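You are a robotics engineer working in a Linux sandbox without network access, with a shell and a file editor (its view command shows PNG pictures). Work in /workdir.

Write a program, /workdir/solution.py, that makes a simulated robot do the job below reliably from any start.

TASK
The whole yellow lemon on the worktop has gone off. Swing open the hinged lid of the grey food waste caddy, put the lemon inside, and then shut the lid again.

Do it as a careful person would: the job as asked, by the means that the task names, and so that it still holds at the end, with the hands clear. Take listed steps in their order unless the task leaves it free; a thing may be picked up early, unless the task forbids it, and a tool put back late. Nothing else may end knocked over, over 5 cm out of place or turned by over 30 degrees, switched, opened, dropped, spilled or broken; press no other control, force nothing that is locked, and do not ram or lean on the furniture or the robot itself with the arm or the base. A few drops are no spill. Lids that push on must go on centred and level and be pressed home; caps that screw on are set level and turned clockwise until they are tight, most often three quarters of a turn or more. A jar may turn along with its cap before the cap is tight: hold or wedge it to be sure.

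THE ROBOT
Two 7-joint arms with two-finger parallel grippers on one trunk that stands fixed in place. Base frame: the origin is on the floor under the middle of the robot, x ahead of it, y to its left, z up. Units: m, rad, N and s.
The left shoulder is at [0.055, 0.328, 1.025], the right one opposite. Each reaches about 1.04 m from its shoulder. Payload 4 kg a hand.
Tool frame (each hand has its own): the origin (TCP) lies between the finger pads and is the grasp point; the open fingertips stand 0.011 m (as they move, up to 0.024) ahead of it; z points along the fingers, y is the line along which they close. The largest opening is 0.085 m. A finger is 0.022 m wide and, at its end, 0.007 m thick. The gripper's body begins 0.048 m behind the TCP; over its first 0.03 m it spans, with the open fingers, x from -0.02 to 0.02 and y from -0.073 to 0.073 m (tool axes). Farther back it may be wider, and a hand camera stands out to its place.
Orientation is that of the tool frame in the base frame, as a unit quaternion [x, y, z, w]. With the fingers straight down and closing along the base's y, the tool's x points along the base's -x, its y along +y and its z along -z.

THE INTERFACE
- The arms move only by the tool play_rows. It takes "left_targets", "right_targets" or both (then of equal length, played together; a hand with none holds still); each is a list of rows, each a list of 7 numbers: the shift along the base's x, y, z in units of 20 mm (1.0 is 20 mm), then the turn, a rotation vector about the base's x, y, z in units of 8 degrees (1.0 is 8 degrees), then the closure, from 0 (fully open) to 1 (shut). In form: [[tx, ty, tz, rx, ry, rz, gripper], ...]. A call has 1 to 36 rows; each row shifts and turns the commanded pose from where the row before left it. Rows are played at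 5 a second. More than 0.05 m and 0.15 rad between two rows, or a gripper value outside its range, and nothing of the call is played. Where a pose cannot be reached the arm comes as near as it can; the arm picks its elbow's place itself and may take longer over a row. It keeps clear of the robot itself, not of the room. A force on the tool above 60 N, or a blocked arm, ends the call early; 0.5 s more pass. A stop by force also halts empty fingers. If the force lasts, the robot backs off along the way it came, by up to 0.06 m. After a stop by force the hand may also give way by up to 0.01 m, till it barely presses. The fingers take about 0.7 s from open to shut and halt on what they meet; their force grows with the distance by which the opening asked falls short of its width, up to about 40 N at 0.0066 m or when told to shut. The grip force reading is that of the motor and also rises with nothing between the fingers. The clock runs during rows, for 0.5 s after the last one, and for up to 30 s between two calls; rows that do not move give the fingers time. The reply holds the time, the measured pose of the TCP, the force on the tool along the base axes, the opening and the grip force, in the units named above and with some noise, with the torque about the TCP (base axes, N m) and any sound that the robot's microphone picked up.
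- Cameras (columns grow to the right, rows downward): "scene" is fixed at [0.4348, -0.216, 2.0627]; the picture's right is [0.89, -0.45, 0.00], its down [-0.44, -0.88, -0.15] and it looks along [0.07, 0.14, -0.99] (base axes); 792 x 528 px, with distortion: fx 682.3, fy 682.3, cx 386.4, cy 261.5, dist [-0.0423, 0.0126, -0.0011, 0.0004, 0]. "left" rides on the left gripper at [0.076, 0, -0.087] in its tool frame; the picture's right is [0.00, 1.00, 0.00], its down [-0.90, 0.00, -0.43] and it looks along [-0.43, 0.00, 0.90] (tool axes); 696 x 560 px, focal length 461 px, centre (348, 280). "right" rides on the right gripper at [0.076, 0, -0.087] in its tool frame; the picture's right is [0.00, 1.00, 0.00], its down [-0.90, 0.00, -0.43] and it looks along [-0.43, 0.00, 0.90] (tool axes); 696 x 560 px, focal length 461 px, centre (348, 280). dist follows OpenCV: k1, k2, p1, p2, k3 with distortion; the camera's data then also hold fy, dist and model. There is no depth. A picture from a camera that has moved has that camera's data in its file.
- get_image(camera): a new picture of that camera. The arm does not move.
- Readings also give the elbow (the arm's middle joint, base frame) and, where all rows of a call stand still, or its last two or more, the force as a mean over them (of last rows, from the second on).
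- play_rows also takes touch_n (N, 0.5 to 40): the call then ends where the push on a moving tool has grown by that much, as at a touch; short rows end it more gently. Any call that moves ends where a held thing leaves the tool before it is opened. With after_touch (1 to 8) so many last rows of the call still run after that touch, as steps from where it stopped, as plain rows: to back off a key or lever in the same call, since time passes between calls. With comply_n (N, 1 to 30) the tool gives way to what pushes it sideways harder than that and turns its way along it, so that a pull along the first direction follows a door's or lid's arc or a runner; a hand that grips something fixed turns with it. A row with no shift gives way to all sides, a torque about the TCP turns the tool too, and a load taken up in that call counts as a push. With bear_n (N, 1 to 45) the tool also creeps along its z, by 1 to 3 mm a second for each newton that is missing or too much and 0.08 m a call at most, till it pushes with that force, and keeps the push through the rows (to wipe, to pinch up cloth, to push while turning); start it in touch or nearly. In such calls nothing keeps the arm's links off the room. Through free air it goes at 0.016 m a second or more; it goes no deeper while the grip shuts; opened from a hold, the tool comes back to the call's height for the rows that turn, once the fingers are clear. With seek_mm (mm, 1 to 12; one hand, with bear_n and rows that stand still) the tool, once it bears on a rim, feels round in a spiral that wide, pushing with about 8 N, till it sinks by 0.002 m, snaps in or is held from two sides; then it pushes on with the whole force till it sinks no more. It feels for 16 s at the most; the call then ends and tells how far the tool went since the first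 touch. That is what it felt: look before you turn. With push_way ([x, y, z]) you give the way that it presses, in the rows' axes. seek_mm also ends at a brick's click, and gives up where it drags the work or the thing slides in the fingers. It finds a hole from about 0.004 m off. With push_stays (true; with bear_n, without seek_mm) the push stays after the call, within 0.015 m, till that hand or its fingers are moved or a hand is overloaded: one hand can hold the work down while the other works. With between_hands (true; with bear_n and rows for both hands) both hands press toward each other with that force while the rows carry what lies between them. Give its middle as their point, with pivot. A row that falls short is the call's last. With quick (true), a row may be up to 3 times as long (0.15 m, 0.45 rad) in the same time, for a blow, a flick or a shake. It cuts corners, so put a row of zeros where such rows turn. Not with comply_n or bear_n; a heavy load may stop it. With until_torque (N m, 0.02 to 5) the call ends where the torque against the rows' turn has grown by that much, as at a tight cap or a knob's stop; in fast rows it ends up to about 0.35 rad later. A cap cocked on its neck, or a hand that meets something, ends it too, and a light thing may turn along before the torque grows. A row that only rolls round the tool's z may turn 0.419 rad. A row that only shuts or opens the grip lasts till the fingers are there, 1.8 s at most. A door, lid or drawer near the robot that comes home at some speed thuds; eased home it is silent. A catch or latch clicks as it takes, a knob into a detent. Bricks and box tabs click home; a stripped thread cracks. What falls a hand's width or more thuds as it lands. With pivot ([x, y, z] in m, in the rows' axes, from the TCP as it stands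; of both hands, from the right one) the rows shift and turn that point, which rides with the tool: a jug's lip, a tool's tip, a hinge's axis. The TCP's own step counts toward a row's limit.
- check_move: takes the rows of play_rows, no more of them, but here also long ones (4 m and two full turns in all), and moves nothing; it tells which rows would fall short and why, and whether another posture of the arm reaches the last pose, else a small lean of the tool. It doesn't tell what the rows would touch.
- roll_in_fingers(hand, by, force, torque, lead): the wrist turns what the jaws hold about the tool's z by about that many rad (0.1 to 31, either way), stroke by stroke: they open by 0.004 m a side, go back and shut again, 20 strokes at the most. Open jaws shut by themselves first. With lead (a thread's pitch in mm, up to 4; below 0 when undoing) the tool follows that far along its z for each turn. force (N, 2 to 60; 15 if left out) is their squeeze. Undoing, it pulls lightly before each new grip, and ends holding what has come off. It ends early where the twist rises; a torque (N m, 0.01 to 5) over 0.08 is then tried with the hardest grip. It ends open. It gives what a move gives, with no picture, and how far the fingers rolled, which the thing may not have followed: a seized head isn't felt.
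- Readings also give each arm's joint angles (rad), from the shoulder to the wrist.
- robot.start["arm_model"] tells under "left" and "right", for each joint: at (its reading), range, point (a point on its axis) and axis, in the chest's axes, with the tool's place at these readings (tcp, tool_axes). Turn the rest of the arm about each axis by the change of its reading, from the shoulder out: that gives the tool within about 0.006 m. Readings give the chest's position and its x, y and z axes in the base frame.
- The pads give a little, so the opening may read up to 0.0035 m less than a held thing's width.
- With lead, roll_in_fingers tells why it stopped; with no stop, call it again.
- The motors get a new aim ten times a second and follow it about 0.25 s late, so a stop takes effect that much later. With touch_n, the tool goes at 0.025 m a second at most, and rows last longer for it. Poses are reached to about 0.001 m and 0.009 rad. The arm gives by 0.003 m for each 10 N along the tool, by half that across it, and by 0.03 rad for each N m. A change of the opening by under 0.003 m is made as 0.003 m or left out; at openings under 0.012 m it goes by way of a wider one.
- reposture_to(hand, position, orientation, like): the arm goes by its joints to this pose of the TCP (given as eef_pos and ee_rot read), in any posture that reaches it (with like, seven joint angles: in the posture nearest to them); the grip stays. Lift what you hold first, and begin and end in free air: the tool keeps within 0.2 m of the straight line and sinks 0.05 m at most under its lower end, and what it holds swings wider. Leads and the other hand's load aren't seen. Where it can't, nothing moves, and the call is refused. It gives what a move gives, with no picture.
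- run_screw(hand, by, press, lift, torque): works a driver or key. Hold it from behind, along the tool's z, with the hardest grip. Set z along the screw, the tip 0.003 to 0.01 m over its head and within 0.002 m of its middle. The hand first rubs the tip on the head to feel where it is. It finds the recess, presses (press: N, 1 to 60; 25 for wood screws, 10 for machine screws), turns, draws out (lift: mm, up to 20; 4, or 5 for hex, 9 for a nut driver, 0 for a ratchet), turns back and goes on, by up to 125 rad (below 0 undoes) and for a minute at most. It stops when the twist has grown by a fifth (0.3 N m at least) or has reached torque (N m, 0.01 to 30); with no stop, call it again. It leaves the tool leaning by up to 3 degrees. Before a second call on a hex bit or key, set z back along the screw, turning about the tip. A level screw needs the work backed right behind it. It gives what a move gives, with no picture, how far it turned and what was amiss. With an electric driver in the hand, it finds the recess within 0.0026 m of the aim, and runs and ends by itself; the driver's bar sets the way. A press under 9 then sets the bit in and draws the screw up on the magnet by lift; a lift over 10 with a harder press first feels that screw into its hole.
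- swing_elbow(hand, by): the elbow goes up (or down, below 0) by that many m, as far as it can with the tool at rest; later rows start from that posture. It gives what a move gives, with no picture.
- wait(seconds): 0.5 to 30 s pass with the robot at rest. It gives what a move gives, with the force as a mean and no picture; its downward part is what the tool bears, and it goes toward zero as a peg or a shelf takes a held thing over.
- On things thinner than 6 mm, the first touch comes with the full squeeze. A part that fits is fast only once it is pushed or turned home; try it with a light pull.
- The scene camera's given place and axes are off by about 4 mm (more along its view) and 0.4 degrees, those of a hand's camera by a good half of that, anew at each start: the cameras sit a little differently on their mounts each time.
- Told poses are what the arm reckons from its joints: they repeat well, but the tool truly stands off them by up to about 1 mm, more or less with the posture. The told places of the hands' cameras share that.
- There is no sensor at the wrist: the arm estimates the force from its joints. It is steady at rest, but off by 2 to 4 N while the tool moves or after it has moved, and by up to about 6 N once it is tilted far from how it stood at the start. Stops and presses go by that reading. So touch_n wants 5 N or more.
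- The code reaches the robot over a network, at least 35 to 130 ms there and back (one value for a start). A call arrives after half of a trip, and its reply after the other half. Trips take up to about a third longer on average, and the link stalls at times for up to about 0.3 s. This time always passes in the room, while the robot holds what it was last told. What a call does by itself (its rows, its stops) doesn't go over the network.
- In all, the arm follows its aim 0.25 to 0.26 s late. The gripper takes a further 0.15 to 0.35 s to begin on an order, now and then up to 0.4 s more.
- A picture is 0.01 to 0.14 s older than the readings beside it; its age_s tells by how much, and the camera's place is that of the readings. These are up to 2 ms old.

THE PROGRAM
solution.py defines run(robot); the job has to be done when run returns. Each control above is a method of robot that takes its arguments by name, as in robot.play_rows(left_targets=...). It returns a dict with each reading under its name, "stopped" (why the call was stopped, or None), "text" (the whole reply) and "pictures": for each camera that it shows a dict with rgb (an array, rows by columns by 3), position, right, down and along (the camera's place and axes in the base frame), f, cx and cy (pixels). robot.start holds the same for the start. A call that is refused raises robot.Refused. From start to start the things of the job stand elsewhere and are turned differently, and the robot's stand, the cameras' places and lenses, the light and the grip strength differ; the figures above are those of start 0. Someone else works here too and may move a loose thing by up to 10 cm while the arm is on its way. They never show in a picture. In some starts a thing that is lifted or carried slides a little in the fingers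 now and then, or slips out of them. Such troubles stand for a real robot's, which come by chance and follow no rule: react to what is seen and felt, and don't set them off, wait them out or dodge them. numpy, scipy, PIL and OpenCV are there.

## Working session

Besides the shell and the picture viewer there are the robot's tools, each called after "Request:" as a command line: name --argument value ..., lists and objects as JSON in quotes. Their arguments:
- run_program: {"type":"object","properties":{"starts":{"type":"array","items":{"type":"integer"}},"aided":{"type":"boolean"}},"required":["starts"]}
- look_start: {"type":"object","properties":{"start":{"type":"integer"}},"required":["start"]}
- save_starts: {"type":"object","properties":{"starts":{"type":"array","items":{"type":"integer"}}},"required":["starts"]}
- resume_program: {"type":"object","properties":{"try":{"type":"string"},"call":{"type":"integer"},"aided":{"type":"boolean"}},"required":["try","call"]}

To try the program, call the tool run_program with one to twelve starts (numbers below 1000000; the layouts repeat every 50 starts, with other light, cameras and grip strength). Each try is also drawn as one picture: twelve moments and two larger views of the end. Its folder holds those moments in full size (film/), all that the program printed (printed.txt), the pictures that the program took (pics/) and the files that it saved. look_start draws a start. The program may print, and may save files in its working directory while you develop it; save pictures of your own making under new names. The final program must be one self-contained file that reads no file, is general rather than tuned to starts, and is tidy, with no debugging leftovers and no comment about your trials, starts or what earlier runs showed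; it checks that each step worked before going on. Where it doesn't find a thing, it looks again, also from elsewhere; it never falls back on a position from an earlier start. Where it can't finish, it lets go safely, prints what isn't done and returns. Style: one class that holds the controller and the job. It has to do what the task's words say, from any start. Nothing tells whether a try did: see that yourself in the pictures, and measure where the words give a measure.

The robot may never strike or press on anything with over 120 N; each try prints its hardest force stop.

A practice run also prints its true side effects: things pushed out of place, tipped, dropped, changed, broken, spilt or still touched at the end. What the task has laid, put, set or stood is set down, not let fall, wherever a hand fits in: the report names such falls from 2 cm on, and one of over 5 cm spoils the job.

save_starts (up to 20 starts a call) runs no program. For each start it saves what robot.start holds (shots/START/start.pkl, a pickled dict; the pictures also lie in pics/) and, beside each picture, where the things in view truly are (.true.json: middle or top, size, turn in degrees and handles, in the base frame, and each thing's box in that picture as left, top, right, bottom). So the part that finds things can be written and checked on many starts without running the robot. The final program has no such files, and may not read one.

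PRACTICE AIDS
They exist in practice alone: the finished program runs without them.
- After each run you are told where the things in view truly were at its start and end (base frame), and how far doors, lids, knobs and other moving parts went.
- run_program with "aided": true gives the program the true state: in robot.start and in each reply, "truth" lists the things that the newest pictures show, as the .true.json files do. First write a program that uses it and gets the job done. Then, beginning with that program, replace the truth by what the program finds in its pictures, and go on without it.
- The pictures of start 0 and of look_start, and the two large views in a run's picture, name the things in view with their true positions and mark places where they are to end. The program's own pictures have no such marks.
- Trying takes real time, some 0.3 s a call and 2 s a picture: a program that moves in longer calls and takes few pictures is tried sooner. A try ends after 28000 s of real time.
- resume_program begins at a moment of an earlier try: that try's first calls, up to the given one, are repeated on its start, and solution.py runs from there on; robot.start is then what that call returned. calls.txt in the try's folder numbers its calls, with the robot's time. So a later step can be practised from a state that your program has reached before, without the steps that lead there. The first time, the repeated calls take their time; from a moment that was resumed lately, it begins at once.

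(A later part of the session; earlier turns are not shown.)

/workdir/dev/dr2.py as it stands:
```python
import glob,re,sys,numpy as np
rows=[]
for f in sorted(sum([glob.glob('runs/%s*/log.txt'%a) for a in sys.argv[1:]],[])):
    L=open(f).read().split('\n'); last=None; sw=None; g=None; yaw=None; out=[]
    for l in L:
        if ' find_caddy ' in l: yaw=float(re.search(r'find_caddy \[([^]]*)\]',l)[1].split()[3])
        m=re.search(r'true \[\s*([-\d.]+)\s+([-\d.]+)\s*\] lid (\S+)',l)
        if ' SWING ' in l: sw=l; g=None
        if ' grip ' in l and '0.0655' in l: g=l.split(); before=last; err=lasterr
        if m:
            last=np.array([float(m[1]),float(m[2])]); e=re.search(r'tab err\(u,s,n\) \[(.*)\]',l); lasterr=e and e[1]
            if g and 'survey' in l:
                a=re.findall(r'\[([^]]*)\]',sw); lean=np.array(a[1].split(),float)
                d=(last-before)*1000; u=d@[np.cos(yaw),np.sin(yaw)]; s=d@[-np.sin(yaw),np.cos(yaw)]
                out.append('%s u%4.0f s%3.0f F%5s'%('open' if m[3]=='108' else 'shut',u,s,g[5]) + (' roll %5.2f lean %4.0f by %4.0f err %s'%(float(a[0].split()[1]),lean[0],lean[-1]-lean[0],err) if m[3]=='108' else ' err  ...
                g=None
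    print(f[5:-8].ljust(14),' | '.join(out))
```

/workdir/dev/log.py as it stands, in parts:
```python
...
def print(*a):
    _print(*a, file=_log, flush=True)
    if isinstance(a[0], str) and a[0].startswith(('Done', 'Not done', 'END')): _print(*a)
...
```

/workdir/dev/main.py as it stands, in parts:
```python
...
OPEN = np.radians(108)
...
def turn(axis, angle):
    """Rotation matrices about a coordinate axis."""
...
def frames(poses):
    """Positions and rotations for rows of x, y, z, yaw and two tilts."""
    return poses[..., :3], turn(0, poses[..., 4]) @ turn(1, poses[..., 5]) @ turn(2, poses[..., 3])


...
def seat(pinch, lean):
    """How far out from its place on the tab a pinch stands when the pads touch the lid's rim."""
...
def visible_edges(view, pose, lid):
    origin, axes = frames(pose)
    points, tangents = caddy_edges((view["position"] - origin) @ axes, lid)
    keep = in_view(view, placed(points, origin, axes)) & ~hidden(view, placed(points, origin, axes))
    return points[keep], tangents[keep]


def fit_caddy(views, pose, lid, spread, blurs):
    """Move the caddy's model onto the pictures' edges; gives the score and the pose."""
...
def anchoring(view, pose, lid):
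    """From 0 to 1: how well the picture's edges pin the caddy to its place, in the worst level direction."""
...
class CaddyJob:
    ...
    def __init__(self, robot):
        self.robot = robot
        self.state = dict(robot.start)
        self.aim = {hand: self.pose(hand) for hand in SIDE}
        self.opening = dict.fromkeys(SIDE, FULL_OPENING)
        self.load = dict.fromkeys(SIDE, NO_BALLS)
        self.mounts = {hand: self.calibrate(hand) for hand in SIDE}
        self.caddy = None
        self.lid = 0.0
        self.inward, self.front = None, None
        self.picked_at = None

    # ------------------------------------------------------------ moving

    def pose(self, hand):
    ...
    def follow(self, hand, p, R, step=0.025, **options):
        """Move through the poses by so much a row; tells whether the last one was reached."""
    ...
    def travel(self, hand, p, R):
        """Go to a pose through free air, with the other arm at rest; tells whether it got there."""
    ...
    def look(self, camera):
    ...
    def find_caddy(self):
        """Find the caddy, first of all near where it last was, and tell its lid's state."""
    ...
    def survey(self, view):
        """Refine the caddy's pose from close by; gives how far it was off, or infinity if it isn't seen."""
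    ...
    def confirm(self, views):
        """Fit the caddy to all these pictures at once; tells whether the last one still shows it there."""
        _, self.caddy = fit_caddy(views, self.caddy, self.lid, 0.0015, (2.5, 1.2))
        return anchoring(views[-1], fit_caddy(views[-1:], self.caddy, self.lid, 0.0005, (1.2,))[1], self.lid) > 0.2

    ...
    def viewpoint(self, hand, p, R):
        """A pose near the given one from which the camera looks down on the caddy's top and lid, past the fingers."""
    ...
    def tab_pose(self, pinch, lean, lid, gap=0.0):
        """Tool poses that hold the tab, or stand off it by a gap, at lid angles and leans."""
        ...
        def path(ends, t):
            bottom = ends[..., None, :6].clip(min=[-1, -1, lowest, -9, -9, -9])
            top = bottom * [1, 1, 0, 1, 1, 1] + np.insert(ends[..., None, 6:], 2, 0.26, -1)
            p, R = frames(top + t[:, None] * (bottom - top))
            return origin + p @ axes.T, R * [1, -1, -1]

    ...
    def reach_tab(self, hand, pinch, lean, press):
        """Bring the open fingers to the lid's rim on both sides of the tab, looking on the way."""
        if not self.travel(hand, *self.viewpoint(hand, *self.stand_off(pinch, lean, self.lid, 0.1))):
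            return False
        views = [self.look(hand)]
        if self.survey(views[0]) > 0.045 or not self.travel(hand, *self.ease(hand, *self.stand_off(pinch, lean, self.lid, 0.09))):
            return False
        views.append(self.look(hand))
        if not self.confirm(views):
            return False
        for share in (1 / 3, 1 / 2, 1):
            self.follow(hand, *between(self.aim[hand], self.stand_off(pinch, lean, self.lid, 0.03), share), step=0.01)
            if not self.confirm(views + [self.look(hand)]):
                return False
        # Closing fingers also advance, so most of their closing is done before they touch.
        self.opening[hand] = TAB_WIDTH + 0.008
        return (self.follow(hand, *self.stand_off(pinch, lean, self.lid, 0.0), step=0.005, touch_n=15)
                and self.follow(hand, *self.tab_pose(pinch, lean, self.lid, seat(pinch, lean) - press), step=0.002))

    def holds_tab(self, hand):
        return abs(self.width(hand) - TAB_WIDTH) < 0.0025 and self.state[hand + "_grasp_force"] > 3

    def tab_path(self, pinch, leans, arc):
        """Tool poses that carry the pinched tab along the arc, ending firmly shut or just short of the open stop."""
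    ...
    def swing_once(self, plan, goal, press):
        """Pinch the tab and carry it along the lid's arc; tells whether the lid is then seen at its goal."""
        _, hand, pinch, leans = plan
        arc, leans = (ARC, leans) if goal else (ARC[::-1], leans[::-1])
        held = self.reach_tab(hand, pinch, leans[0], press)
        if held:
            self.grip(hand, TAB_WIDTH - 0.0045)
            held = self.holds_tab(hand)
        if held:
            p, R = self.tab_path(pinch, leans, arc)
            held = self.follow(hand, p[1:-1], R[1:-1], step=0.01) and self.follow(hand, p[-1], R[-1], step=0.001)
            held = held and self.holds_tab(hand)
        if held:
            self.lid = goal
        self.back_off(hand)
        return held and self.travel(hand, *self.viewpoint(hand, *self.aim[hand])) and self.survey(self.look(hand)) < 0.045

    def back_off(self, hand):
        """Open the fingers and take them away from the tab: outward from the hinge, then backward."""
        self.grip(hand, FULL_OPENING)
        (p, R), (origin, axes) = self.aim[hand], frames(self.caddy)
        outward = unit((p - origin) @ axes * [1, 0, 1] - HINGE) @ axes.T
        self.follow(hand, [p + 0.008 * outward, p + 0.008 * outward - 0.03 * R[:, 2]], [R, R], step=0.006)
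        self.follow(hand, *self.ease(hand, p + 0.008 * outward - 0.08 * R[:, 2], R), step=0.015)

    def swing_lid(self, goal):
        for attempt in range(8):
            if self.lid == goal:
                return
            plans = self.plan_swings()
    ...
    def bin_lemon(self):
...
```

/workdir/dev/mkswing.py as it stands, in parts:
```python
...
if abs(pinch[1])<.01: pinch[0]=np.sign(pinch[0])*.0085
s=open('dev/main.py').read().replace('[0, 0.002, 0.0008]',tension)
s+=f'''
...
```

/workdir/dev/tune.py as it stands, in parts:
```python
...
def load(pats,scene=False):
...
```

```bash
cd /workdir; for v in 5 6 7 8 9 10; do echo v$v; grep -n -A1 "slight tension" dev/main_v$v.py | tail -1; done; python dev/dr2.py 02 030 031 032 033 034 035 | awk '{print}' | cut -c1-130 | head -70
```

```text
v5
854-        p, R = self.tab_pose(pinch, leans, angles, np.interp(angles, [0, 1.45, OPEN], [0, 0.002, 0.0008]))
v6
882-        p, R = self.tab_pose(pinch, leans, angles, np.interp(angles, [0, 1.45, OPEN], [0, 0.002, 0.0008]))
v7
893-        p, R = self.tab_pose(pinch, leans, angles, np.interp(angles, [0, 1.45, OPEN], [0, 0.002, 0.0008]))
v8
900-        p, R = self.tab_pose(pinch, leans, angles, np.interp(angles, [0, 1.45, OPEN], [0, 0.002, 0.0008]))
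v9
924-        p, R = self.tab_pose(pinch, leans, angles, np.interp(angles, [0, 1.45, OPEN], [0, 0.002, 0.0008]))
v10
931-        p, R = self.tab_pose(pinch, leans, angles, np.interp(angles, [0, 1.45, OPEN], [0, 0.0012, 0.0007]))
020_start1     
020_start11    
020_start12    
020_start13    
020_start14    
020_start15    
020_start17    
020_start19    
020_start21    
020_start5     
020_start6     
020_start9     
022_start11    open u  -9 s  0 F 19.3 roll  0.00 lean  -62 by -115 err -1.6 -1.3 -0.9 | shut u  -1 s -1 F 19.3 err -0.1 -1.3  0.5
022_start12    open u -15 s  2 F 19.5 roll  0.00 lean   12 by  -35 err -2.2  0.8  0.6
022_start20    open u -13 s -2 F 18.6 roll  0.12 lean   20 by   -2 err -1.7 -0.5  1.3
022_start22    open u -13 s  2 F 18.4 roll  0.00 lean  -90 by  -90 err -2.8  1.8  1.2
022_start23    open u   2 s  1 F 21.2 roll  0.00 lean  -52 by -118 err -0.4 -0.4  0.5 | shut u  -0 s -1 F 21.4 err -0.6  0.2 -0.1
022_start24    open u  -5 s  1 F 19.0 roll  0.00 lean  -90 by  -90 err -2.6  0.6 -0.1 | shut u   3 s -2 F 19.5 err -2.4  1.  -0.9
022_start25    open u -13 s -0 F 16.3 roll  0.00 lean    8 by  -82 err -0.7  0.9  0.7 | shut u   1 s -0 F 16.6 err -0.8  1.  -0.3
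022_start27    open u -14 s  5 F 17.5 roll -0.24 lean   -2 by    0 err 0.9 0.5 1.1 | shut u   1 s -1 F 18.8 err -2.4  0.2 -0.5
022_start7     open u -10 s  4 F 16.5 roll -0.24 lean   -2 by    0 err -0.1 -0.9  0.5 | shut u   4 s  1 F 17.5 err -0.8 -0.7 -0.9
022_start8     open u   0 s  0 F 23.4 roll  0.00 lean  -52 by -118 err -1.3 -0.9  1.2
024_start11    open u  -1 s  1 F 19.3 roll  0.00 lean  -62 by -115 err -0.8 -1.  -1.4 | shut u   0 s  0 F 19.3 err -1.2 -1.2  0.2
024_start12    open u -15 s -1 F 19.3 roll  0.00 lean   12 by  -35 err -1.1  0.6  1.3 | shut u  -1 s -0 F 20.2 err -0.4 -0.3  0.6
024_start16    open u  -1 s  1 F 18.3 roll  0.00 lean   28 by  -90 err  0.4  0.2 -0.5 | shut u  -2 s -1 F 18.5 err -0.4  0.2 -0.5
024_start18    open u -14 s -2 F 21.2 roll  0.12 lean    0 by    0 err 0.2 0.6 1.2 | shut u  -5 s -5 F 16.9 err  1.6 -1.1  2.4
024_start2     open u -12 s -1 F 18.7 roll  0.00 lean  -90 by -100 err -2.4  0.7  1.3 | shut u   0 s -1 F 18.6 err  0.2 -0.2 -0.3
024_start20    open u -12 s  3 F 18.4 roll  0.00 lean   22 by  -40 err 0.1 1.3 0.  | shut u  -2 s  0 F 18.5 err 0.4 0.2 0.6
024_start22    open u  -9 s -0 F 18.3 roll  0.00 lean  -90 by  -90 err -2.7  1.7  1.4 | shut u   1 s  1 F 17.7 err 0.1 1.5 0.3
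024_start23    open u   0 s -1 F 20.4 roll  0.00 lean  -72 by -122 err -1.3  1.1 -0.3 | shut u  -1 s -0 F 21.5 err -0.4  1.  -2.6
024_start26    open u -11 s -0 F 17.1 roll  0.00 lean   28 by  -85 err  1.2 -0.6 -1.6 | shut u  -2 s -1 F 17.4 err -0.9 -0.1 -1.3
024_start28    open u  -4 s -0 F 18.8 roll  0.00 lean   25 by  -85 err  0.4  0.2 -0.6 | shut u  -0 s  2 F 18.9 err -0.6  0.5  0.5
024_start4     open u  -3 s -3 F 24.7 roll  0.00 lean  -90 by  -98 err -1.9  1.   1.2 | shut u   1 s -1 F 24.5 err -1.2  0.5 -1.9
024_start7     open u  -5 s  0 F 16.6 roll -0.24 lean   -2 by    0 err -0.1 -1.1  0.4 | shut u   0 s  1 F 17.2 err -2.  -1.8 -0.3
025_start23    open u  -8 s -1 F 20.9 roll  0.00 lean  -78 by -112 err -1.7  0.1  1.4 | shut u  -0 s -2 F 21.1 err -0.   0.1 -1.9
025_start28    open u -12 s -1 F 18.7 roll  0.00 lean   25 by  -85 err  0.5  0.1 -0.7 | shut u  -0 s  2 F 19.2 err -0.8  1.  -0.4
025_start54    open u -14 s -3 F 19.7 roll  0.00 lean  -90 by  -98 err -3.4 -1.1  1.8 | shut u   0 s  0 F 20.4 err  1.  -0.4  0.2
025_start61    open u  -2 s -1 F 16.0 roll  0.00 lean  -62 by -115 err -1.1 -0.6 -0.8 | shut u   0 s  0 F 16.7 err -0.7  0.4  0.1
025_start68    open u -13 s -1 F 21.2 roll  0.12 lean    5 by    0 err -1.5 -0.2  1.1 | shut u  -3 s -0 F 20.9 err  0.8 -0.2  1.4
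025_start70    open u -13 s -1 F 23.1 roll  0.12 lean   18 by    0 err -0.5  0.3  1.  | shut u   1 s -1 F 19.6 err -1.9  0.8  1.2
026_start2     open u -18 s -1 F 18.7 roll  0.00 lean  -90 by -102 err 0.  0.1 1.6 | shut u  -1 s  1 F 19.1 err -0.2  0.5 -1.2
026_start20    open u  -7 s  3 F 18.0 roll  0.00 lean   22 by  -40 err 0.5 0.9 0.4 | shut u  -1 s  1 F 19.1 err -0.4 -0.2  0. 
026_start7     open u  -3 s  1 F 20.7 roll -0.24 lean   -2 by    0 err -0.6 -1.   0.2 | shut u   2 s  0 F 17.4 err -2.4 -0.6 -1.4
026_start76    open u  -9 s -2 F 22.5 roll  0.00 lean   22 by  -82 err  0.9  0.7 -0.2 | shut u  -1 s  1 F 19.5 err -0.3  0.7  0.2
027_start100   
027_start101   
027_start103   
027_start105   
027_start108   
027_start109   
027_start110   
027_start113   
027_start124   
027_start125   
027_start127   
027_start129   
031_start134   open u  -5 s  2 F 18.2 roll  0.00 lean  -68 by -125 err -1.1  1.  -0.  | shut u  -1 s  3 F 19.5 err -0.4  0.4 -1.3
031_start147   open u -16 s  1 F 18.3 roll  0.00 lean    2 by  -80 err -0.8 -0.2  0.  | shut u  -1 s  0 F 19.5 err -1.   0.  -0.7
031_start149   open u -11 s -3 F 17.3 roll  0.24 lean    2 by    0 err -0.1  0.4  0.3 | shut u   1 s -1 F 17.5 err -0.7  1.1 -0.4
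031_start197   open u -20 s -0 F 19.7 roll  0.00 lean    5 by  -80 err -1.7  0.6  1.2 | shut u   1 s -0 F 19.5 err -1.2  0.7  0.5
031_start47    open u -29 s -1 F 22.7 roll  0.00 lean    5 by  -80 err -2.2 -0.5  0.3 | shut u  -0 s -1 F 23.2 err -1.5 -0.9  1. 
031_start49    open u -14 s -5 F 17.2 roll  0.24 lean    2 by    0 err -1.2 -0.2  0.8 | shut u  -2 s -2 F 17.6 err 0.7 0.2 0.4
031_start84    open u -15 s -0 F 16.6 roll  0.00 lean  -65 by -128 err -1.6 -0.1  1.4 | shut u   0 s  0 F 17.0 err  1.   1.3 -0.1
031_start88    open u  -2 s  0 F 23.5 roll  0.00 lean   25 by  -60 err  0.8  1.  -0.7 | shut u  -0 s  1 F 23.2 err -1.  -0.1  1.3
031_start89    open u -19 s -0 F 20.8 roll  0.00 lean  -90 by  -95 err -2.  -0.2  0.8 | shut u   1 s  1 F 21.2 err -0.9 -0.1 -0.2
031_start96    open u -15 s  2 F 28.4 roll  0.00 lean   15 by  -58 err  1.1 -0.3  1.2
031_start97    open u -20 s -0 F 19.1 roll  0.00 lean   12 by  -80 err -1.6  1.2  0.  | shut u  -1 s  1 F 19.1 err -1.4  1.1  0.3
031_start99    open u  -5 s -1 F 20.9 roll  0.24 lean    2 by    0 err 0.4 0.1 0.6 | shut u  -3 s -1 F 20.9 err  0.4  0.8 -0.6
033_start107   open u  -6 s  3 F 19.6 roll -0.24 lean   -2 by    0 err -0.8  0.2  0.4 | shut u   3 s  2 F 19.7 err -1.8 -0.5  0.5
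033_start116   open u  -6 s  1 F 17.8 roll  0.00 lean   28 by  -88 err -0.1 -0.3  0.5 | shut u  -2 s -1 F 18.1 err  0.1 -0.1 -0.1
```

```bash
cd /workdir; python - <<'EOF'
s=open('dev/main.py').read()
def rep(a,b):
    global s
    assert s.count(a)==1,a
    s=s.replace(a,b)
rep("""        self.picked_at = None

""","""        self.picked_at = None
        self.dragged = 0.0

""")
rep("""step=0.005, touch_n=15)
                and self.follow(hand, *self.tab_pose(pinch, lean, self.lid, seat(pinch, lean) - press), step=0.002))""",
"""step=0.005, touch_n=15)
                and self.confirm(views + [self.look(hand)])
                and self.follow(hand, *self.tab_pose(pinch, lean, self.lid, seat(pinch, lean) - press), step=0.002))""")
rep("""        if held:
            p, R = self.tab_path(pinch, leans, arc)
            held = self.follow(hand, p[1:-1], R[1:-1], step=0.01) and self.follow(hand, p[-1], R[-1], step=0.001)
            held = held and self.holds_tab(hand)
        if held:
            self.lid = goal
        self.back_off(hand)
        return held and self.travel(hand, *self.viewpoint(hand, *self.aim[hand])) and self.survey(self.look(hand)) < 0.045
""","""        if held:
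            p, R = self.tab_path(pinch, leans, arc)
            held = self.follow(hand, p[1:-1], R[1:-1], step=0.01)
        if held:
            shift = 0.0 if goal else self.draw_back(hand)
            held = self.follow(hand, p[-1] + shift, R[-1], step=0.001) and self.holds_tab(hand)
        if held:
            self.lid = goal
        self.back_off(hand)
        before, axes = frames(self.caddy)
        seen = held and self.travel(hand, *self.viewpoint(hand, *self.aim[hand])) and self.survey(self.look(hand)) < 0.045
        if seen and goal:
            self.dragged += (before - self.caddy[:3]) @ axes[:, 0]
        return seen

    def draw_back(self, hand):
        \"\"\"By its nearly shut lid, draw the light caddy back as far as the opening dragged it; gives the shift.\"\"\"
        p, R = self.aim[hand]
        if self.dragged > 0.004:
            self.follow(hand, p + min(self.dragged, 0.03) * turn(2, self.caddy[3])[:, 0], R, step=0.003)
        shift, self.dragged = self.aim[hand][0] - p, 0.0
        self.caddy = self.caddy + np.r_[shift[:2], np.zeros(4)]
        return shift
""")
open('dev/main.py','w').write(s)
EOF
cat > dev/res314.py <<'EOF'

class Resumed(Logged):
    def calibrate(s, hand):
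        s.robot.start["pictures"][hand] = s.robot.get_image(camera=hand)["pictures"][hand]
        return super().calibrate(hand)
    def run(s):
        s.caddy = np.array([0.557, -0.276, 0.9, -1.588, 0, 0]); s.inward, s.front = np.array([1., 0, 0]), 0.45
        s.opening['right'] = 0.078
        print('last look', s.confirm([s.look('right')]))
        s.back_off('right')
        s.find_caddy(); s.swing_lid(OPEN); s.bin_lemon(); s.swing_lid(0.0)
Logged = Resumed
EOF
cat dev/main.py dev/log.py dev/res314.py > solution.py
```

```text
(no output)
```

Request:
resume_program --try "050_start314" --call 16 --aided true

```text
start 314: the program ran to its end; ended at 212 s after 74 calls; force stops 0; side effects: none; picture: runs/053_start314/film.png
truly, at the start (base frame, m): food waste caddy lid middle [0.557, -0.277, 1.095], turned to -0.0 degrees (shut 0.0, open 108.0); lemon middle [0.528, 0.035, 0.928]; food waste caddy middle [0.557, -0.276, 0.994], turned -1.0 degrees; food waste caddy handle middle [0.558, -0.182, 1.053], turned to -94.0 degrees (shut -94.0, open 94.0); sponge middle [0.825, -0.34, 0.914]
truly, at the end (base frame, m): food waste caddy lid middle [0.612, -0.278, 1.095], turned to -0.0 degrees (shut 0.0, open 108.0)
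truly, parts that move: food waste caddy lid turns from 0 (shut) to 108 (open) degrees: -0 at the start, -0 to 108 on the way, -0 at the end; food waste caddy handle turns from -94 (shut) to 94 (open) degrees: -94 at the start, -94 to -94 on the way, -94 at the end; spray head slides from 0 (shut) to 150 (open) mm: -0 at the start, -0 to -0 on the way, -0 at the end; spray rocker turns from 12 (shut) to 0 (open) degrees: 0 at the start, 0 to 0 on the way, 0 at the end; pause button slides from 3 (shut) to 0 (open) mm: -0 at the start, -0 to -0 on the way, -0 at the end
END 211.9 cpu 18
```

```bash
cd /workdir; grep -E 'last look|confirm|SWING|swing|survey|find_caddy|!!|##|PUT|back_off' runs/053_start314/log.txt | cut -c1-200; cat dev/main.py dev/log.py > solution.py
```

```text
 42.8 confirm False score 0.19 true [ 0.612 -0.277] lid -0 xy err [-54.   2.] tab err(u,s,n) [ -0.  -61.2  -0.2]
last look False
 42.8 back_off 0.0779 [0.1, 1.1, 2.0] [-0.841, 0.915, -0.468, 1.07, -0.798, 1.848, 2.007]
 55.8 find_caddy [ 0.607 -0.278  0.9   -1.546 -0.001 -0.   ] 0 true [ 0.612 -0.277] lid -0 xy err [-5. -1.] tab err(u,s,n) [ 1.2 -5.4 -0.3]
 55.8 SWING 1.9 right [0.009 0.    1.   ] [ -82.5 -115.  -147.5 -167.5]
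 64.0 survey 0.0060 score 0.49 true [ 0.612 -0.277] lid -0 xy err [-1.  2.] tab err(u,s,n) [-0.6 -0.3  2. ]
 67.4 confirm True score 0.57 true [ 0.612 -0.277] lid -0 xy err [-0.  2.] tab err(u,s,n) [-0.5  0.4  2.1]
 68.8 confirm True score 0.57 true [ 0.612 -0.277] lid -0 xy err [-0.  1.] tab err(u,s,n) [-0.4  0.2  2.2]
 70.2 confirm True score 0.56 true [ 0.612 -0.277] lid -0 xy err [-0.  1.] tab err(u,s,n) [-0.1  0.7  2.5]
 71.6 confirm True score 0.55 true [ 0.612 -0.277] lid -0 xy err [0. 1.] tab err(u,s,n) [-0.4  0.7  2.3]
 74.0 confirm True score 0.45 true [ 0.612 -0.277] lid -0 xy err [-0.  1.] tab err(u,s,n) [-0.1 -0.4  2.1]
 92.2 back_off 0.0699 [1.5, 1.3, 5.6] [-0.286, 0.698, -0.496, 0.621, -0.766, 1.728, -1.822]
101.5 survey 0.0189 score 0.58 true [ 0.612 -0.258] lid 108 xy err [1. 1.] tab err(u,s,n) [ 1.8  1.9 -0. ]
101.5 swing True
141.5 survey 0.0022 score 0.52 true [ 0.612 -0.258] lid 108 xy err [-1.  1.] tab err(u,s,n) [ 2.1 -0.4  0.1]
161.2 PUT right True [0.601, -0.246, 0.932] true [ 0.612 -0.258] lid 108 xy err [-1.  1.] tab err(u,s,n) [ 2.1 -0.4  0.1]
161.2 SWING 1.5 right [0.009 0.    1.   ] [ -80.  -112.5 -145.  -170. ]
165.6 survey 0.0016 score 0.57 true [ 0.612 -0.258] lid 108 xy err [-0.  0.] tab err(u,s,n) [ 1.8  1.8 -0.4]
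169.6 confirm True score 0.53 true [ 0.612 -0.258] lid 108 xy err [-0. -3.] tab err(u,s,n) [ 0.4  0.7 -3.3]
171.1 confirm True score 0.54 true [ 0.612 -0.258] lid 108 xy err [ 0. -3.] tab err(u,s,n) [ 0.5  0.1 -3.1]
172.5 confirm True score 0.54 true [ 0.612 -0.258] lid 108 xy err [ 0. -4.] tab err(u,s,n) [-0.   0.6 -3.1]
173.9 confirm True score 0.51 true [ 0.612 -0.258] lid 108 xy err [-0. -3.] tab err(u,s,n) [ 0.3  0.6 -2.6]
176.1 confirm True score 0.52 true [ 0.612 -0.258] lid 108 xy err [ 0. -3.] tab err(u,s,n) [-0.1  0.6 -3. ]
197.5 back_off 0.0699 [2.6, 3.2, 0.9] [-0.681, 1.087, -0.325, 0.744, -0.986, 1.991, -1.237]
205.3 survey 0.0080 score 0.49 true [ 0.612 -0.277] lid -0 xy err [-1.  5.] tab err(u,s,n) [-4.2 -0.9  3.1]
205.3 swing True
211.9 find_caddy [ 0.607 -0.278  0.9   -1.542 -0.001 -0.   ] 0 true [ 0.612 -0.277] lid -0 xy err [-5. -1.] tab err(u,s,n) [ 1.4 -6.5 -0.1]
```

Request:
run_program --starts '[47,97,84,73,20,22,7,26,96,2,27,18]' --aided true

```text
start 47: the program ran to its end; ended at 168 s after 70 calls; force stops 0; side effects: none; picture: runs/054_start47/film.png
truly, at the start (base frame, m): food waste caddy lid middle [0.541, -0.395, 1.095], turned to -0.0 degrees (shut 0.0, open 108.0); lemon middle [0.555, -0.042, 0.928]; food waste caddy middle [0.54, -0.395, 0.994], turned 95.0 degrees; food waste caddy handle middle [0.447, -0.403, 1.053], turned to -94.0 degrees (shut -94.0, open 94.0)
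truly, at the end (base frame, m): food waste caddy lid middle [0.541, -0.395, 1.095], turned to -0.0 degrees (shut 0.0, open 108.0); food waste caddy middle [0.54, -0.395, 0.994], turned 96.0 degrees; food waste caddy handle middle [0.447, -0.404, 1.053], turned to -94.0 degrees (shut -94.0, open 94.0)
truly, parts that move: food waste caddy lid turns from 0 (shut) to 108 (open) degrees: -0 at the start, -0 to 108 on the way, -0 at the end; food waste caddy handle turns from -94 (shut) to 94 (open) degrees: -94 at the start, -94 to -94 on the way, -94 at the end
Done: the lemon lies in the caddy and the lid is shut.
END 168.2 cpu 23

start 97: the program ran to its end; ended at 172 s after 70 calls; force stops 0; side effects: none; picture: runs/054_start97/film.png
truly, at the start (base frame, m): food waste caddy lid middle [0.541, -0.395, 1.095], turned to -0.0 degrees (shut 0.0, open 108.0); lemon middle [0.555, -0.042, 0.928]; food waste caddy middle [0.54, -0.395, 0.994], turned 95.0 degrees; food waste caddy handle middle [0.447, -0.403, 1.053], turned to -94.0 degrees (shut -94.0, open 94.0)
truly, at the end (base frame, m): food waste caddy lid middle [0.538, -0.393, 1.095], turned to -0.0 degrees (shut 0.0, open 108.0); food waste caddy middle [0.537, -0.393, 0.994], turned 95.0 degrees; food waste caddy handle middle [0.443, -0.401, 1.053], turned to -94.0 degrees (shut -94.0, open 94.0)
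truly, parts that move: food waste caddy lid turns from 0 (shut) to 108 (open) degrees: -0 at the start, -0 to 108 on the way, -0 at the end; food waste caddy handle turns from -94 (shut) to 94 (open) degrees: -94 at the start, -94 to -94 on the way, -94 at the end
Done: the lemon lies in the caddy and the lid is shut.
END 171.7 cpu 22

start 84: the program ran to its end; ended at 193 s after 74 calls; force stops 0; side effects: none; picture: runs/054_start84/film.png
truly, at the start (base frame, m): food waste caddy lid middle [0.649, -0.269, 1.095], turned to -0.0 degrees (shut 0.0, open 108.0); lemon middle [0.694, 0.409, 0.928]; food waste caddy middle [0.65, -0.269, 0.994], turned -102.0 degrees; food waste caddy handle middle [0.742, -0.288, 1.053], turned to -94.0 degrees (shut -94.0, open 94.0)
truly, at the end (base frame, m): food waste caddy lid middle [0.652, -0.268, 1.095], turned to -0.0 degrees (shut 0.0, open 108.0); lemon middle [0.69, -0.305, 0.932]; food waste caddy middle [0.653, -0.269, 0.994], turned -101.0 degrees
truly, parts that move: food waste caddy lid turns from 0 (shut) to 108 (open) degrees: -0 at the start, -0 to 108 on the way, -0 at the end; food waste caddy handle turns from -94 (shut) to 94 (open) degrees: -94 at the start, -94 to -94 on the way, -94 at the end; spray rocker turns from 12 (shut) to 0 (open) degrees: 0 at the start, 0 to 0 on the way, 0 at the end; spray head slides from 0 (shut) to 150 (open) mm: -0 at the start, -0 to -0 on the way, -0 at the end; toaster browning dial turns from 0 (shut) to 250 (open) degrees: 100 at the start, 100 to 100 on the way, 100 at the end; strainer knob slides from 0 (shut) to 4 (open) mm: 0 at the start, 0 to 0 on the way, 0 at the end
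Done: the lemon lies in the caddy and the lid is shut.
END 192.4 cpu 22

start 73: the program ran to its end; ended at 188 s after 71 calls; force stops 0; side effects: none; picture: runs/054_start73/film.png
truly, at the start (base frame, m): food waste caddy lid middle [0.709, -0.222, 1.095], turned to -0.0 degrees (shut 0.0, open 108.0); lemon middle [0.737, 0.393, 0.928]; food waste caddy middle [0.71, -0.222, 0.994], turned -65.0 degrees
truly, at the end (base frame, m): food waste caddy lid middle [0.711, -0.219, 1.095], turned to -0.0 degrees (shut 0.0, open 108.0); lemon middle [0.751, -0.262, 0.932]; food waste caddy middle [0.712, -0.218, 0.994], turned -65.0 degrees
truly, parts that move: food waste caddy lid turns from 0 (shut) to 108 (open) degrees: -0 at the start, -0 to 108 on the way, -0 at the end; food waste caddy handle turns from -94 (shut) to 94 (open) degrees: -94 at the start, -94 to -94 on the way, -94 at the end; pause button slides from 3 (shut) to 0 (open) mm: -0 at the start, -0 to -0 on the way, -0 at the end; spray rocker turns from 12 (shut) to 0 (open) degrees: 0 at the start, 0 to 0 on the way, 0 at the end; spray head slides from 0 (shut) to 150 (open) mm: -0 at the start, -0 to -0 on the way, -0 at the end; tap spout turns from -29 (shut) to 75 (open) degrees: -29.3 at the start, -29.3 to -29.3 on the way, -29.3 at the end; toaster browning dial turns from 0 (shut) to 250 (open) degrees: 100 at the start, 100 to 100 on the way, 100 at the end
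Done: the lemon lies in the caddy and the lid is shut.
END 187.8 cpu 22

start 20: the program ran to its end; ended at 229 s after 95 calls; force stops 0; side effects: none; picture: runs/054_start20/film.png
truly, at the start (base frame, m): food waste caddy lid middle [0.654, -0.123, 1.095], turned to -0.0 degrees (shut 0.0, open 108.0); lemon middle [0.574, 0.077, 0.928]; food waste caddy middle [0.653, -0.122, 0.994], turned 41.0 degrees; food waste caddy handle middle [0.592, -0.051, 1.053], turned to -94.0 degrees (shut -94.0, open 94.0)
truly, at the end (base frame, m): food waste caddy lid middle [0.653, -0.125, 1.095], turned to -0.0 degrees (shut 0.0, open 108.0); lemon middle [0.653, -0.11, 0.932]; food waste caddy middle [0.653, -0.124, 0.994], turned 41.0 degrees
truly, parts that move: food waste caddy lid turns from 0 (shut) to 108 (open) degrees: -0 at the start, -0 to 108 on the way, -0 at the end; food waste caddy handle turns from -94 (shut) to 94 (open) degrees: -94 at the start, -94 to -94 on the way, -94 at the end; pause button slides from 3 (shut) to 0 (open) mm: -0 at the start, -0 to -0 on the way, -0 at the end; spray rocker turns from 12 (shut) to 0 (open) degrees: 0 at the start, 0 to 0 on the way, 0 at the end; spray head slides from 0 (shut) to 150 (open) mm: -0 at the start, -0 to -0 on the way, -0 at the end
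Done: the lemon lies in the caddy and the lid is shut.
END 229.1 cpu 21

start 22: the program ran to its end; ended at 234 s after 91 calls; force stops 0; side effects: none; picture: runs/054_start22/film.png
truly, at the start (base frame, m): food waste caddy lid middle [0.605, 0.013, 1.095], turned to -0.0 degrees (shut 0.0, open 108.0); lemon middle [0.537, 0.389, 0.928]; food waste caddy middle [0.606, 0.013, 0.994], turned -109.0 degrees
truly, at the end (base frame, m): food waste caddy lid middle [0.575, 0.058, 1.095], turned to -0.0 degrees (shut 0.0, open 108.0); lemon middle [0.566, 0.037, 0.932]; food waste caddy middle [0.576, 0.058, 0.994], turned -112.0 degrees
truly, parts that move: food waste caddy lid turns from 0 (shut) to 108 (open) degrees: -0 at the start, -0 to 108 on the way, -0 at the end; food waste caddy handle turns from -94 (shut) to 94 (open) degrees: -94 at the start, -94 to -94 on the way, -94 at the end; spray rocker turns from 12 (shut) to 0 (open) degrees: 0 at the start, 0 to 0 on the way, 0 at the end; pause button slides from 3 (shut) to 0 (open) mm: -0 at the start, -0 to -0 on the way, -0 at the end; spray head slides from 0 (shut) to 150 (open) mm: -0 at the start, -0 to -0 on the way, -0 at the end; tap spout turns from -29 (shut) to 75 (open) degrees: -29.3 at the start, -29.3 to -29.3 on the way, -29.3 at the end
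Done: the lemon lies in the caddy and the lid is shut.
END 234.2 cpu 27

start 7: the program ran to its end; ended at 204 s after 88 calls; force stops 0; side effects: none; picture: runs/054_start7/film.png
truly, at the start (base frame, m): food waste caddy lid middle [0.424, -0.526, 1.096], turned to -0.0 degrees (shut 0.0, open 108.0); lemon middle [0.669, -0.226, 0.928]; food waste caddy middle [0.424, -0.527, 0.995], turned 144.0 degrees; food waste caddy handle middle [0.368, -0.602, 1.054], turned to -94.0 degrees (shut -94.0, open 94.0); sponge middle [0.414, -0.824, 0.914]; greasy plate middle [0.159, -1.036, 0.91], turned -135.0 degrees
truly, at the end (base frame, m): food waste caddy lid middle [0.446, -0.466, 1.095], turned to -0.0 degrees (shut 0.0, open 108.0); food waste caddy middle [0.446, -0.467, 0.994], turned 149.0 degrees; food waste caddy handle middle [0.397, -0.547, 1.053], turned to -94.0 degrees (shut -94.0, open 94.0); sponge middle [0.414, -0.824, 0.914]; greasy plate middle [0.159, -1.036, 0.91], turned -135.0 degrees
truly, parts that move: food waste caddy lid turns from 0 (shut) to 108 (open) degrees: -0 at the start, -0 to 108 on the way, -0 at the end; food waste caddy handle turns from -94 (shut) to 94 (open) degrees: -94 at the start, -94 to -94 on the way, -94 at the end; pause button slides from 3 (shut) to 0 (open) mm: -0 at the start, -0 to -0 on the way, -0 at the end; spray rocker turns from 12 (shut) to 0 (open) degrees: 0 at the start, 0 to 0 on the way, 0 at the end; spray head slides from 0 (shut) to 150 (open) mm: -0 at the start, -0 to -0 on the way, -0 at the end; tap spout turns from -29 (shut) to 75 (open) degrees: -29.3 at the start, -29.3 to -29.3 on the way, -29.3 at the end
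Done: the lemon lies in the caddy and the lid is shut.
END 204.0 cpu 27

start 26: the program ran to its end; ended at 184 s after 73 calls; force stops 0; side effects: none; picture: runs/054_start26/film.png
truly, at the start (base frame, m): food waste caddy lid middle [0.691, -0.221, 1.096], turned to -0.0 degrees (shut 0.0, open 108.0); lemon middle [0.592, 0.04, 0.928]; food waste caddy middle [0.691, -0.221, 0.995], turned 94.0 degrees; food waste caddy handle middle [0.597, -0.227, 1.053], turned to -94.0 degrees (shut -94.0, open 94.0)
truly, at the end (base frame, m): food waste caddy lid middle [0.687, -0.218, 1.095], turned to -0.0 degrees (shut 0.0, open 108.0); lemon middle [0.7, -0.273, 0.932]; food waste caddy middle [0.686, -0.219, 0.994], turned 93.0 degrees
truly, parts that move: food waste caddy lid turns from 0 (shut) to 108 (open) degrees: -0 at the start, -0 to 108 on the way, -0 at the end; food waste caddy handle turns from -94 (shut) to 94 (open) degrees: -94 at the start, -94 to -94 on the way, -94 at the end; spray head slides from 0 (shut) to 150 (open) mm: -0 at the start, -0 to -0 on the way, -0 at the end; tap lever turns from 0 (shut) to 24 (open) degrees: 0 at the start, 0 to 0 on the way, 0 at the end; tap temperature collar turns from 0 (shut) to 80 (open) degrees: 0 at the start, 0 to 0 on the way, 0 at the end
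Done: the lemon lies in the caddy and the lid is shut.
END 183.4 cpu 22

start 96: the program ran to its end; ended at 181 s after 71 calls; force stops 0; side effects: none; picture: runs/054_start96/film.png
truly, at the start (base frame, m): food waste caddy lid middle [0.605, -0.162, 1.095], turned to -0.0 degrees (shut 0.0, open 108.0); lemon middle [0.847, 0.124, 0.928]; food waste caddy middle [0.604, -0.161, 0.994], turned 48.0 degrees; food waste caddy handle middle [0.534, -0.098, 1.053], turned to -94.0 degrees (shut -94.0, open 94.0); sponge middle [0.697, -0.47, 0.914]; greasy plate middle [0.442, -0.682, 0.91], turned -135.0 degrees
truly, at the end (base frame, m): food waste caddy lid middle [0.606, -0.161, 1.095], turned to -0.0 degrees (shut 0.0, open 108.0); food waste caddy middle [0.605, -0.161, 0.994], turned 48.0 degrees; dish cloth middle [0.11, -0.797, 0.901], its own corners [[0.111, -0.601, 0.901], [-0.08, -0.788, 0.902], [0.106, -0.984, 0.901], [0.297, -0.797, 0.903]], 100% lying open; tall glass middle [0.269, -0.933, 0.975], turned -135.0 degrees; tumbler middle [0.343, -0.852, 0.946], turned -135.0 degrees; greasy plate middle [0.442, -0.682, 0.91], turned -135.0 degrees
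truly, parts that move: food waste caddy lid turns from 0 (shut) to 108 (open) degrees: -0 at the start, -0 to 108 on the way, -0 at the end; food waste caddy handle turns from -94 (shut) to 94 (open) degrees: -94 at the start, -94 to -94 on the way, -94 at the end; spray rocker turns from 12 (shut) to 0 (open) degrees: 0 at the start, 0 to 0 on the way, 0 at the end; pause button slides from 3 (shut) to 0 (open) mm: -0 at the start, -0 to -0 on the way, -0 at the end; spray head slides from 0 (shut) to 150 (open) mm: -0 at the start, -0 to -0 on the way, -0 at the end
Done: the lemon lies in the caddy and the lid is shut.
END 180.7 cpu 24

start 2: the program ran to its end; ended at 225 s after 92 calls; force stops 0; side effects: none; picture: runs/054_start2/film.png
truly, at the start (base frame, m): food waste caddy lid middle [0.649, 0.057, 1.095], turned to -0.0 degrees (shut 0.0, open 108.0); lemon middle [0.606, 0.3, 0.928]; food waste caddy middle [0.649, 0.058, 0.994], turned -3.0 degrees; food waste caddy handle middle [0.654, 0.152, 1.053], turned to -94.0 degrees (shut -94.0, open 94.0)
truly, at the end (base frame, m): food waste caddy lid middle [0.646, 0.06, 1.095], turned to -0.0 degrees (shut 0.0, open 108.0); lemon middle [0.645, 0.061, 0.932]; food waste caddy middle [0.647, 0.061, 0.994], turned -2.0 degrees
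truly, parts that move: food waste caddy lid turns from 0 (shut) to 108 (open) degrees: -0 at the start, -0 to 108 on the way, -0 at the end; food waste caddy handle turns from -94 (shut) to 94 (open) degrees: -94 at the start, -94 to -94 on the way, -94 at the end; spray rocker turns from 12 (shut) to 0 (open) degrees: 0 at the start, 0 to 0 on the way, 0 at the end; spray head slides from 0 (shut) to 150 (open) mm: -0 at the start, -0 to -0 on the way, -0 at the end; pause button slides from 3 (shut) to 0 (open) mm: -0 at the start, -0 to -0 on the way, -0 at the end; strainer knob slides from 0 (shut) to 4 (open) mm: 0 at the start, 0 to 0 on the way, 0 at the end
Done: the lemon lies in the caddy and the lid is shut.
END 224.8 cpu 22

start 27: the program ran to its end; ended at 191 s after 75 calls; force stops 0; side effects: none; picture: runs/054_start27/film.png
truly, at the start (base frame, m): food waste caddy lid middle [0.648, -0.355, 1.095], turned to -0.0 degrees (shut 0.0, open 108.0); lemon middle [0.706, 0.12, 0.928]; food waste caddy middle [0.648, -0.356, 0.994], turned 173.0 degrees; food waste caddy handle middle [0.637, -0.449, 1.053], turned to -94.0 degrees (shut -94.0, open 94.0)
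truly, at the end (base frame, m): food waste caddy lid middle [0.642, -0.354, 1.095], turned to -0.0 degrees (shut 0.0, open 108.0); lemon middle [0.604, -0.378, 0.932]; food waste caddy middle [0.642, -0.355, 0.994], turned 174.0 degrees
truly, parts that move: food waste caddy lid turns from 0 (shut) to 108 (open) degrees: -0 at the start, -0 to 108 on the way, -0 at the end; food waste caddy handle turns from -94 (shut) to 94 (open) degrees: -94 at the start, -94 to -94 on the way, -94 at the end; spray rocker turns from 12 (shut) to 0 (open) degrees: 0 at the start, 0 to 0 on the way, 0 at the end; spray head slides from 0 (shut) to 150 (open) mm: -0 at the start, -0 to -0 on the way, -0 at the end; strainer knob slides from 0 (shut) to 4 (open) mm: 0 at the start, 0 to 0 on the way, 0 at the end
Done: the lemon lies in the caddy and the lid is shut.
END 191.3 cpu 21

start 18: the program ran to its end; ended at 209 s after 78 calls; force stops 0; side effects: none; picture: runs/054_start18/film.png
truly, at the start (base frame, m): food waste caddy lid middle [0.609, -0.198, 1.095], turned to -0.0 degrees (shut 0.0, open 108.0); lemon middle [0.714, 0.091, 0.928]; food waste caddy middle [0.609, -0.197, 0.994], turned 15.0 degrees; food waste caddy handle middle [0.584, -0.107, 1.053], turned to -94.0 degrees (shut -94.0, open 94.0)
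truly, at the end (base frame, m): food waste caddy lid middle [0.604, -0.198, 1.095], turned to -0.0 degrees (shut 0.0, open 108.0); lemon middle [0.635, -0.196, 0.932]; food waste caddy middle [0.603, -0.197, 0.994], turned 14.0 degrees
truly, parts that move: food waste caddy lid turns from 0 (shut) to 108 (open) degrees: -0 at the start, -0 to 108 on the way, -0 at the end; food waste caddy handle turns from -94 (shut) to 94 (open) degrees: -94 at the start, -94 to -94 on the way, -94 at the end; spray rocker turns from 12 (shut) to 0 (open) degrees: 0 at the start, 0 to 0 on the way, 0 at the end; spray head slides from 0 (shut) to 150 (open) mm: -0 at the start, -0 to -0 on the way, -0 at the end; pause button slides from 3 (shut) to 0 (open) mm: -0 at the start, -0 to -0 on the way, -0 at the end; tap spout turns from -29 (shut) to 75 (open) degrees: -29.3 at the start, -29.3 to -29.3 on the way, -29.3 at the end; strainer knob slides from 0 (shut) to 4 (open) mm: 0 at the start, 0 to 0 on the way, 0 at the end
Done: the lemon lies in the caddy and the lid is shut.
END 208.7 cpu 20
```

```bash
cd /workdir; grep -E '!!|##|confirm False|swing False|NO ROUTE|LAY' runs/054*/log.txt | cut -c6-190; python dev/dr2.py 054; cat > dev/an.py <<'EOF'
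import sys,glob,pickle,numpy as np
sys.path.insert(0,'dev'); from main import *
for d in sorted(sum([glob.glob('runs/%s*/views.pkl'%a) for a in sys.argv[1:]],[])):
    V=pickle.load(open(d,'rb')); out=[]; k=0
    for i,v in enumerate(V):
        k = k+1 if v['why']=='reach_tab' else 0
        if v['why']=='reach_tab' and k%6 in (5,0):
            a=anchoring(v['view'],fit_caddy([v['view']],v['caddy'],v['lid'],0.0005,(1.2,))[1],v['lid'])
            out.append('%d:%.2f(%d)'%(k,a,len(visible_edges(v['view'],v['caddy'],v['lid'])[0])))
    print(d[5:-10].ljust(14),' '.join(out))
EOF
OMP_NUM_THREADS=1 python dev/an.py 054
```

```text
054_start22/log.txt: 44.3 confirm False score 0.18 true [0.575 0.061] lid -0 xy err [ 33. -51.] tab err(u,s,n) [-47.5  42.7   1.5]
054_start22/log.txt: 49.0 swing False
054_start26/log.txt:168.2   ## heard: thud
054_start7/log.txt: 35.9 confirm False score 0.05 true [ 0.449 -0.467] lid -0 xy err [-24. -61.] tab err(u,s,n) [-62.  -22.3   1.5]
054_start7/log.txt: 40.9 swing False
054_start84/log.txt:174.4   ## heard: thud
054_start18    open u -11 s -3 F 16.5 roll  0.24 lean   -2 by    0 err -0.9 -0.1  0.5 | shut u  10 s -3 F 16.8 err  0.3 -0.2  0.8
054_start2     open u -10 s -1 F 18.7 roll  0.00 lean  -90 by -100 err -2.6  0.6  1.5 | shut u   7 s -1 F 18.8 err -0.5  0.5 -0.8
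054_start20    open u -15 s -3 F 18.6 roll  0.12 lean   20 by   -2 err -1.   0.8  0.8 | shut u  17 s  1 F 17.9 err -1.6 -0.5  1.9
054_start22    open u -11 s  1 F 18.6 roll  0.00 lean  -90 by  -90 err -3.2  1.8  1.2 | shut u   9 s  1 F 17.9 err -0.5  1.5 -0.1
054_start26    open u  -7 s  0 F 16.7 roll  0.00 lean   28 by  -85 err  0.8 -0.6 -2.1 | shut u   2 s -0 F 16.7 err -0.9 -0.1 -0.6
054_start27    open u -14 s  3 F 18.4 roll -0.24 lean   -2 by    0 err 0.8 0.9 1.4 | shut u  15 s  3 F 18.1 err -2.1 -0.6 -0.4
054_start47    open u -20 s -0 F 23.1 roll  0.00 lean    5 by  -80 err -2.4 -0.3  0.4 | shut u  20 s  0 F 23.0 err -1.4 -1.2  1. 
054_start7     open u  -7 s  0 F 20.6 roll  0.00 lean   12 by  -42 err -0.6  0.2  1.3 | shut u   4 s  3 F 17.1 err  0.7 -0.7 -0.9
054_start73    open u  -8 s -3 F 20.1 roll  0.00 lean  -72 by -122 err -1.6 -0.7 -0.7 | shut u   4 s  0 F 19.7 err -1.4 -1.5 -0. 
054_start84    open u  -1 s -1 F 17.3 roll  0.00 lean  -65 by -128 err -1.2  0.8  1.8 | shut u  -2 s  1 F 17.1 err 0.4 0.7 0.2
054_start96    open u -10 s  1 F 25.3 roll  0.00 lean   15 by  -58 err  1.8 -0.7  2.  | shut u  11 s  0 F 24.6 err -0.5 -0.4 -2.1
054_start97    open u -13 s -1 F 18.5 roll  0.00 lean    2 by  -80 err -1.7  1.   0.8 | shut u  10 s  3 F 18.8 err -1.1  2.1 -0.4
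054_start18    5:0.41(79) 6:0.41(66) 5:0.48(43) 6:0.47(37)
054_start2     5:0.48(86) 6:0.42(75) 5:0.46(54) 6:0.42(48)
054_start20    5:0.33(67) 6:0.34(50) 5:0.42(43) 6:0.45(38)
054_start22    5:0.48(86) 6:0.50(80) 5:0.43(56) 6:0.44(50)
054_start26    5:0.34(74) 6:0.43(52) 5:0.49(255) 6:0.51(255)
054_start27    5:0.39(77) 6:0.40(64) 5:0.37(42) 6:0.34(36)
054_start47    5:0.48(78) 6:0.45(59) 5:0.52(288) 6:0.53(286)
054_start7     5:0.37(76) 6:0.40(54) 5:0.40(44) 6:0.30(56)
054_start73    5:0.48(92) 6:0.43(85) 5:0.42(55) 6:0.46(49)
054_start84    5:0.45(177) 6:0.43(173) 5:0.44(56) 6:0.39(50)
054_start96    5:0.45(69) 6:0.45(51) 5:0.51(236) 6:0.49(210)
054_start97    5:0.47(77) 6:0.47(61) 5:0.51(296) 6:0.49(298)
```

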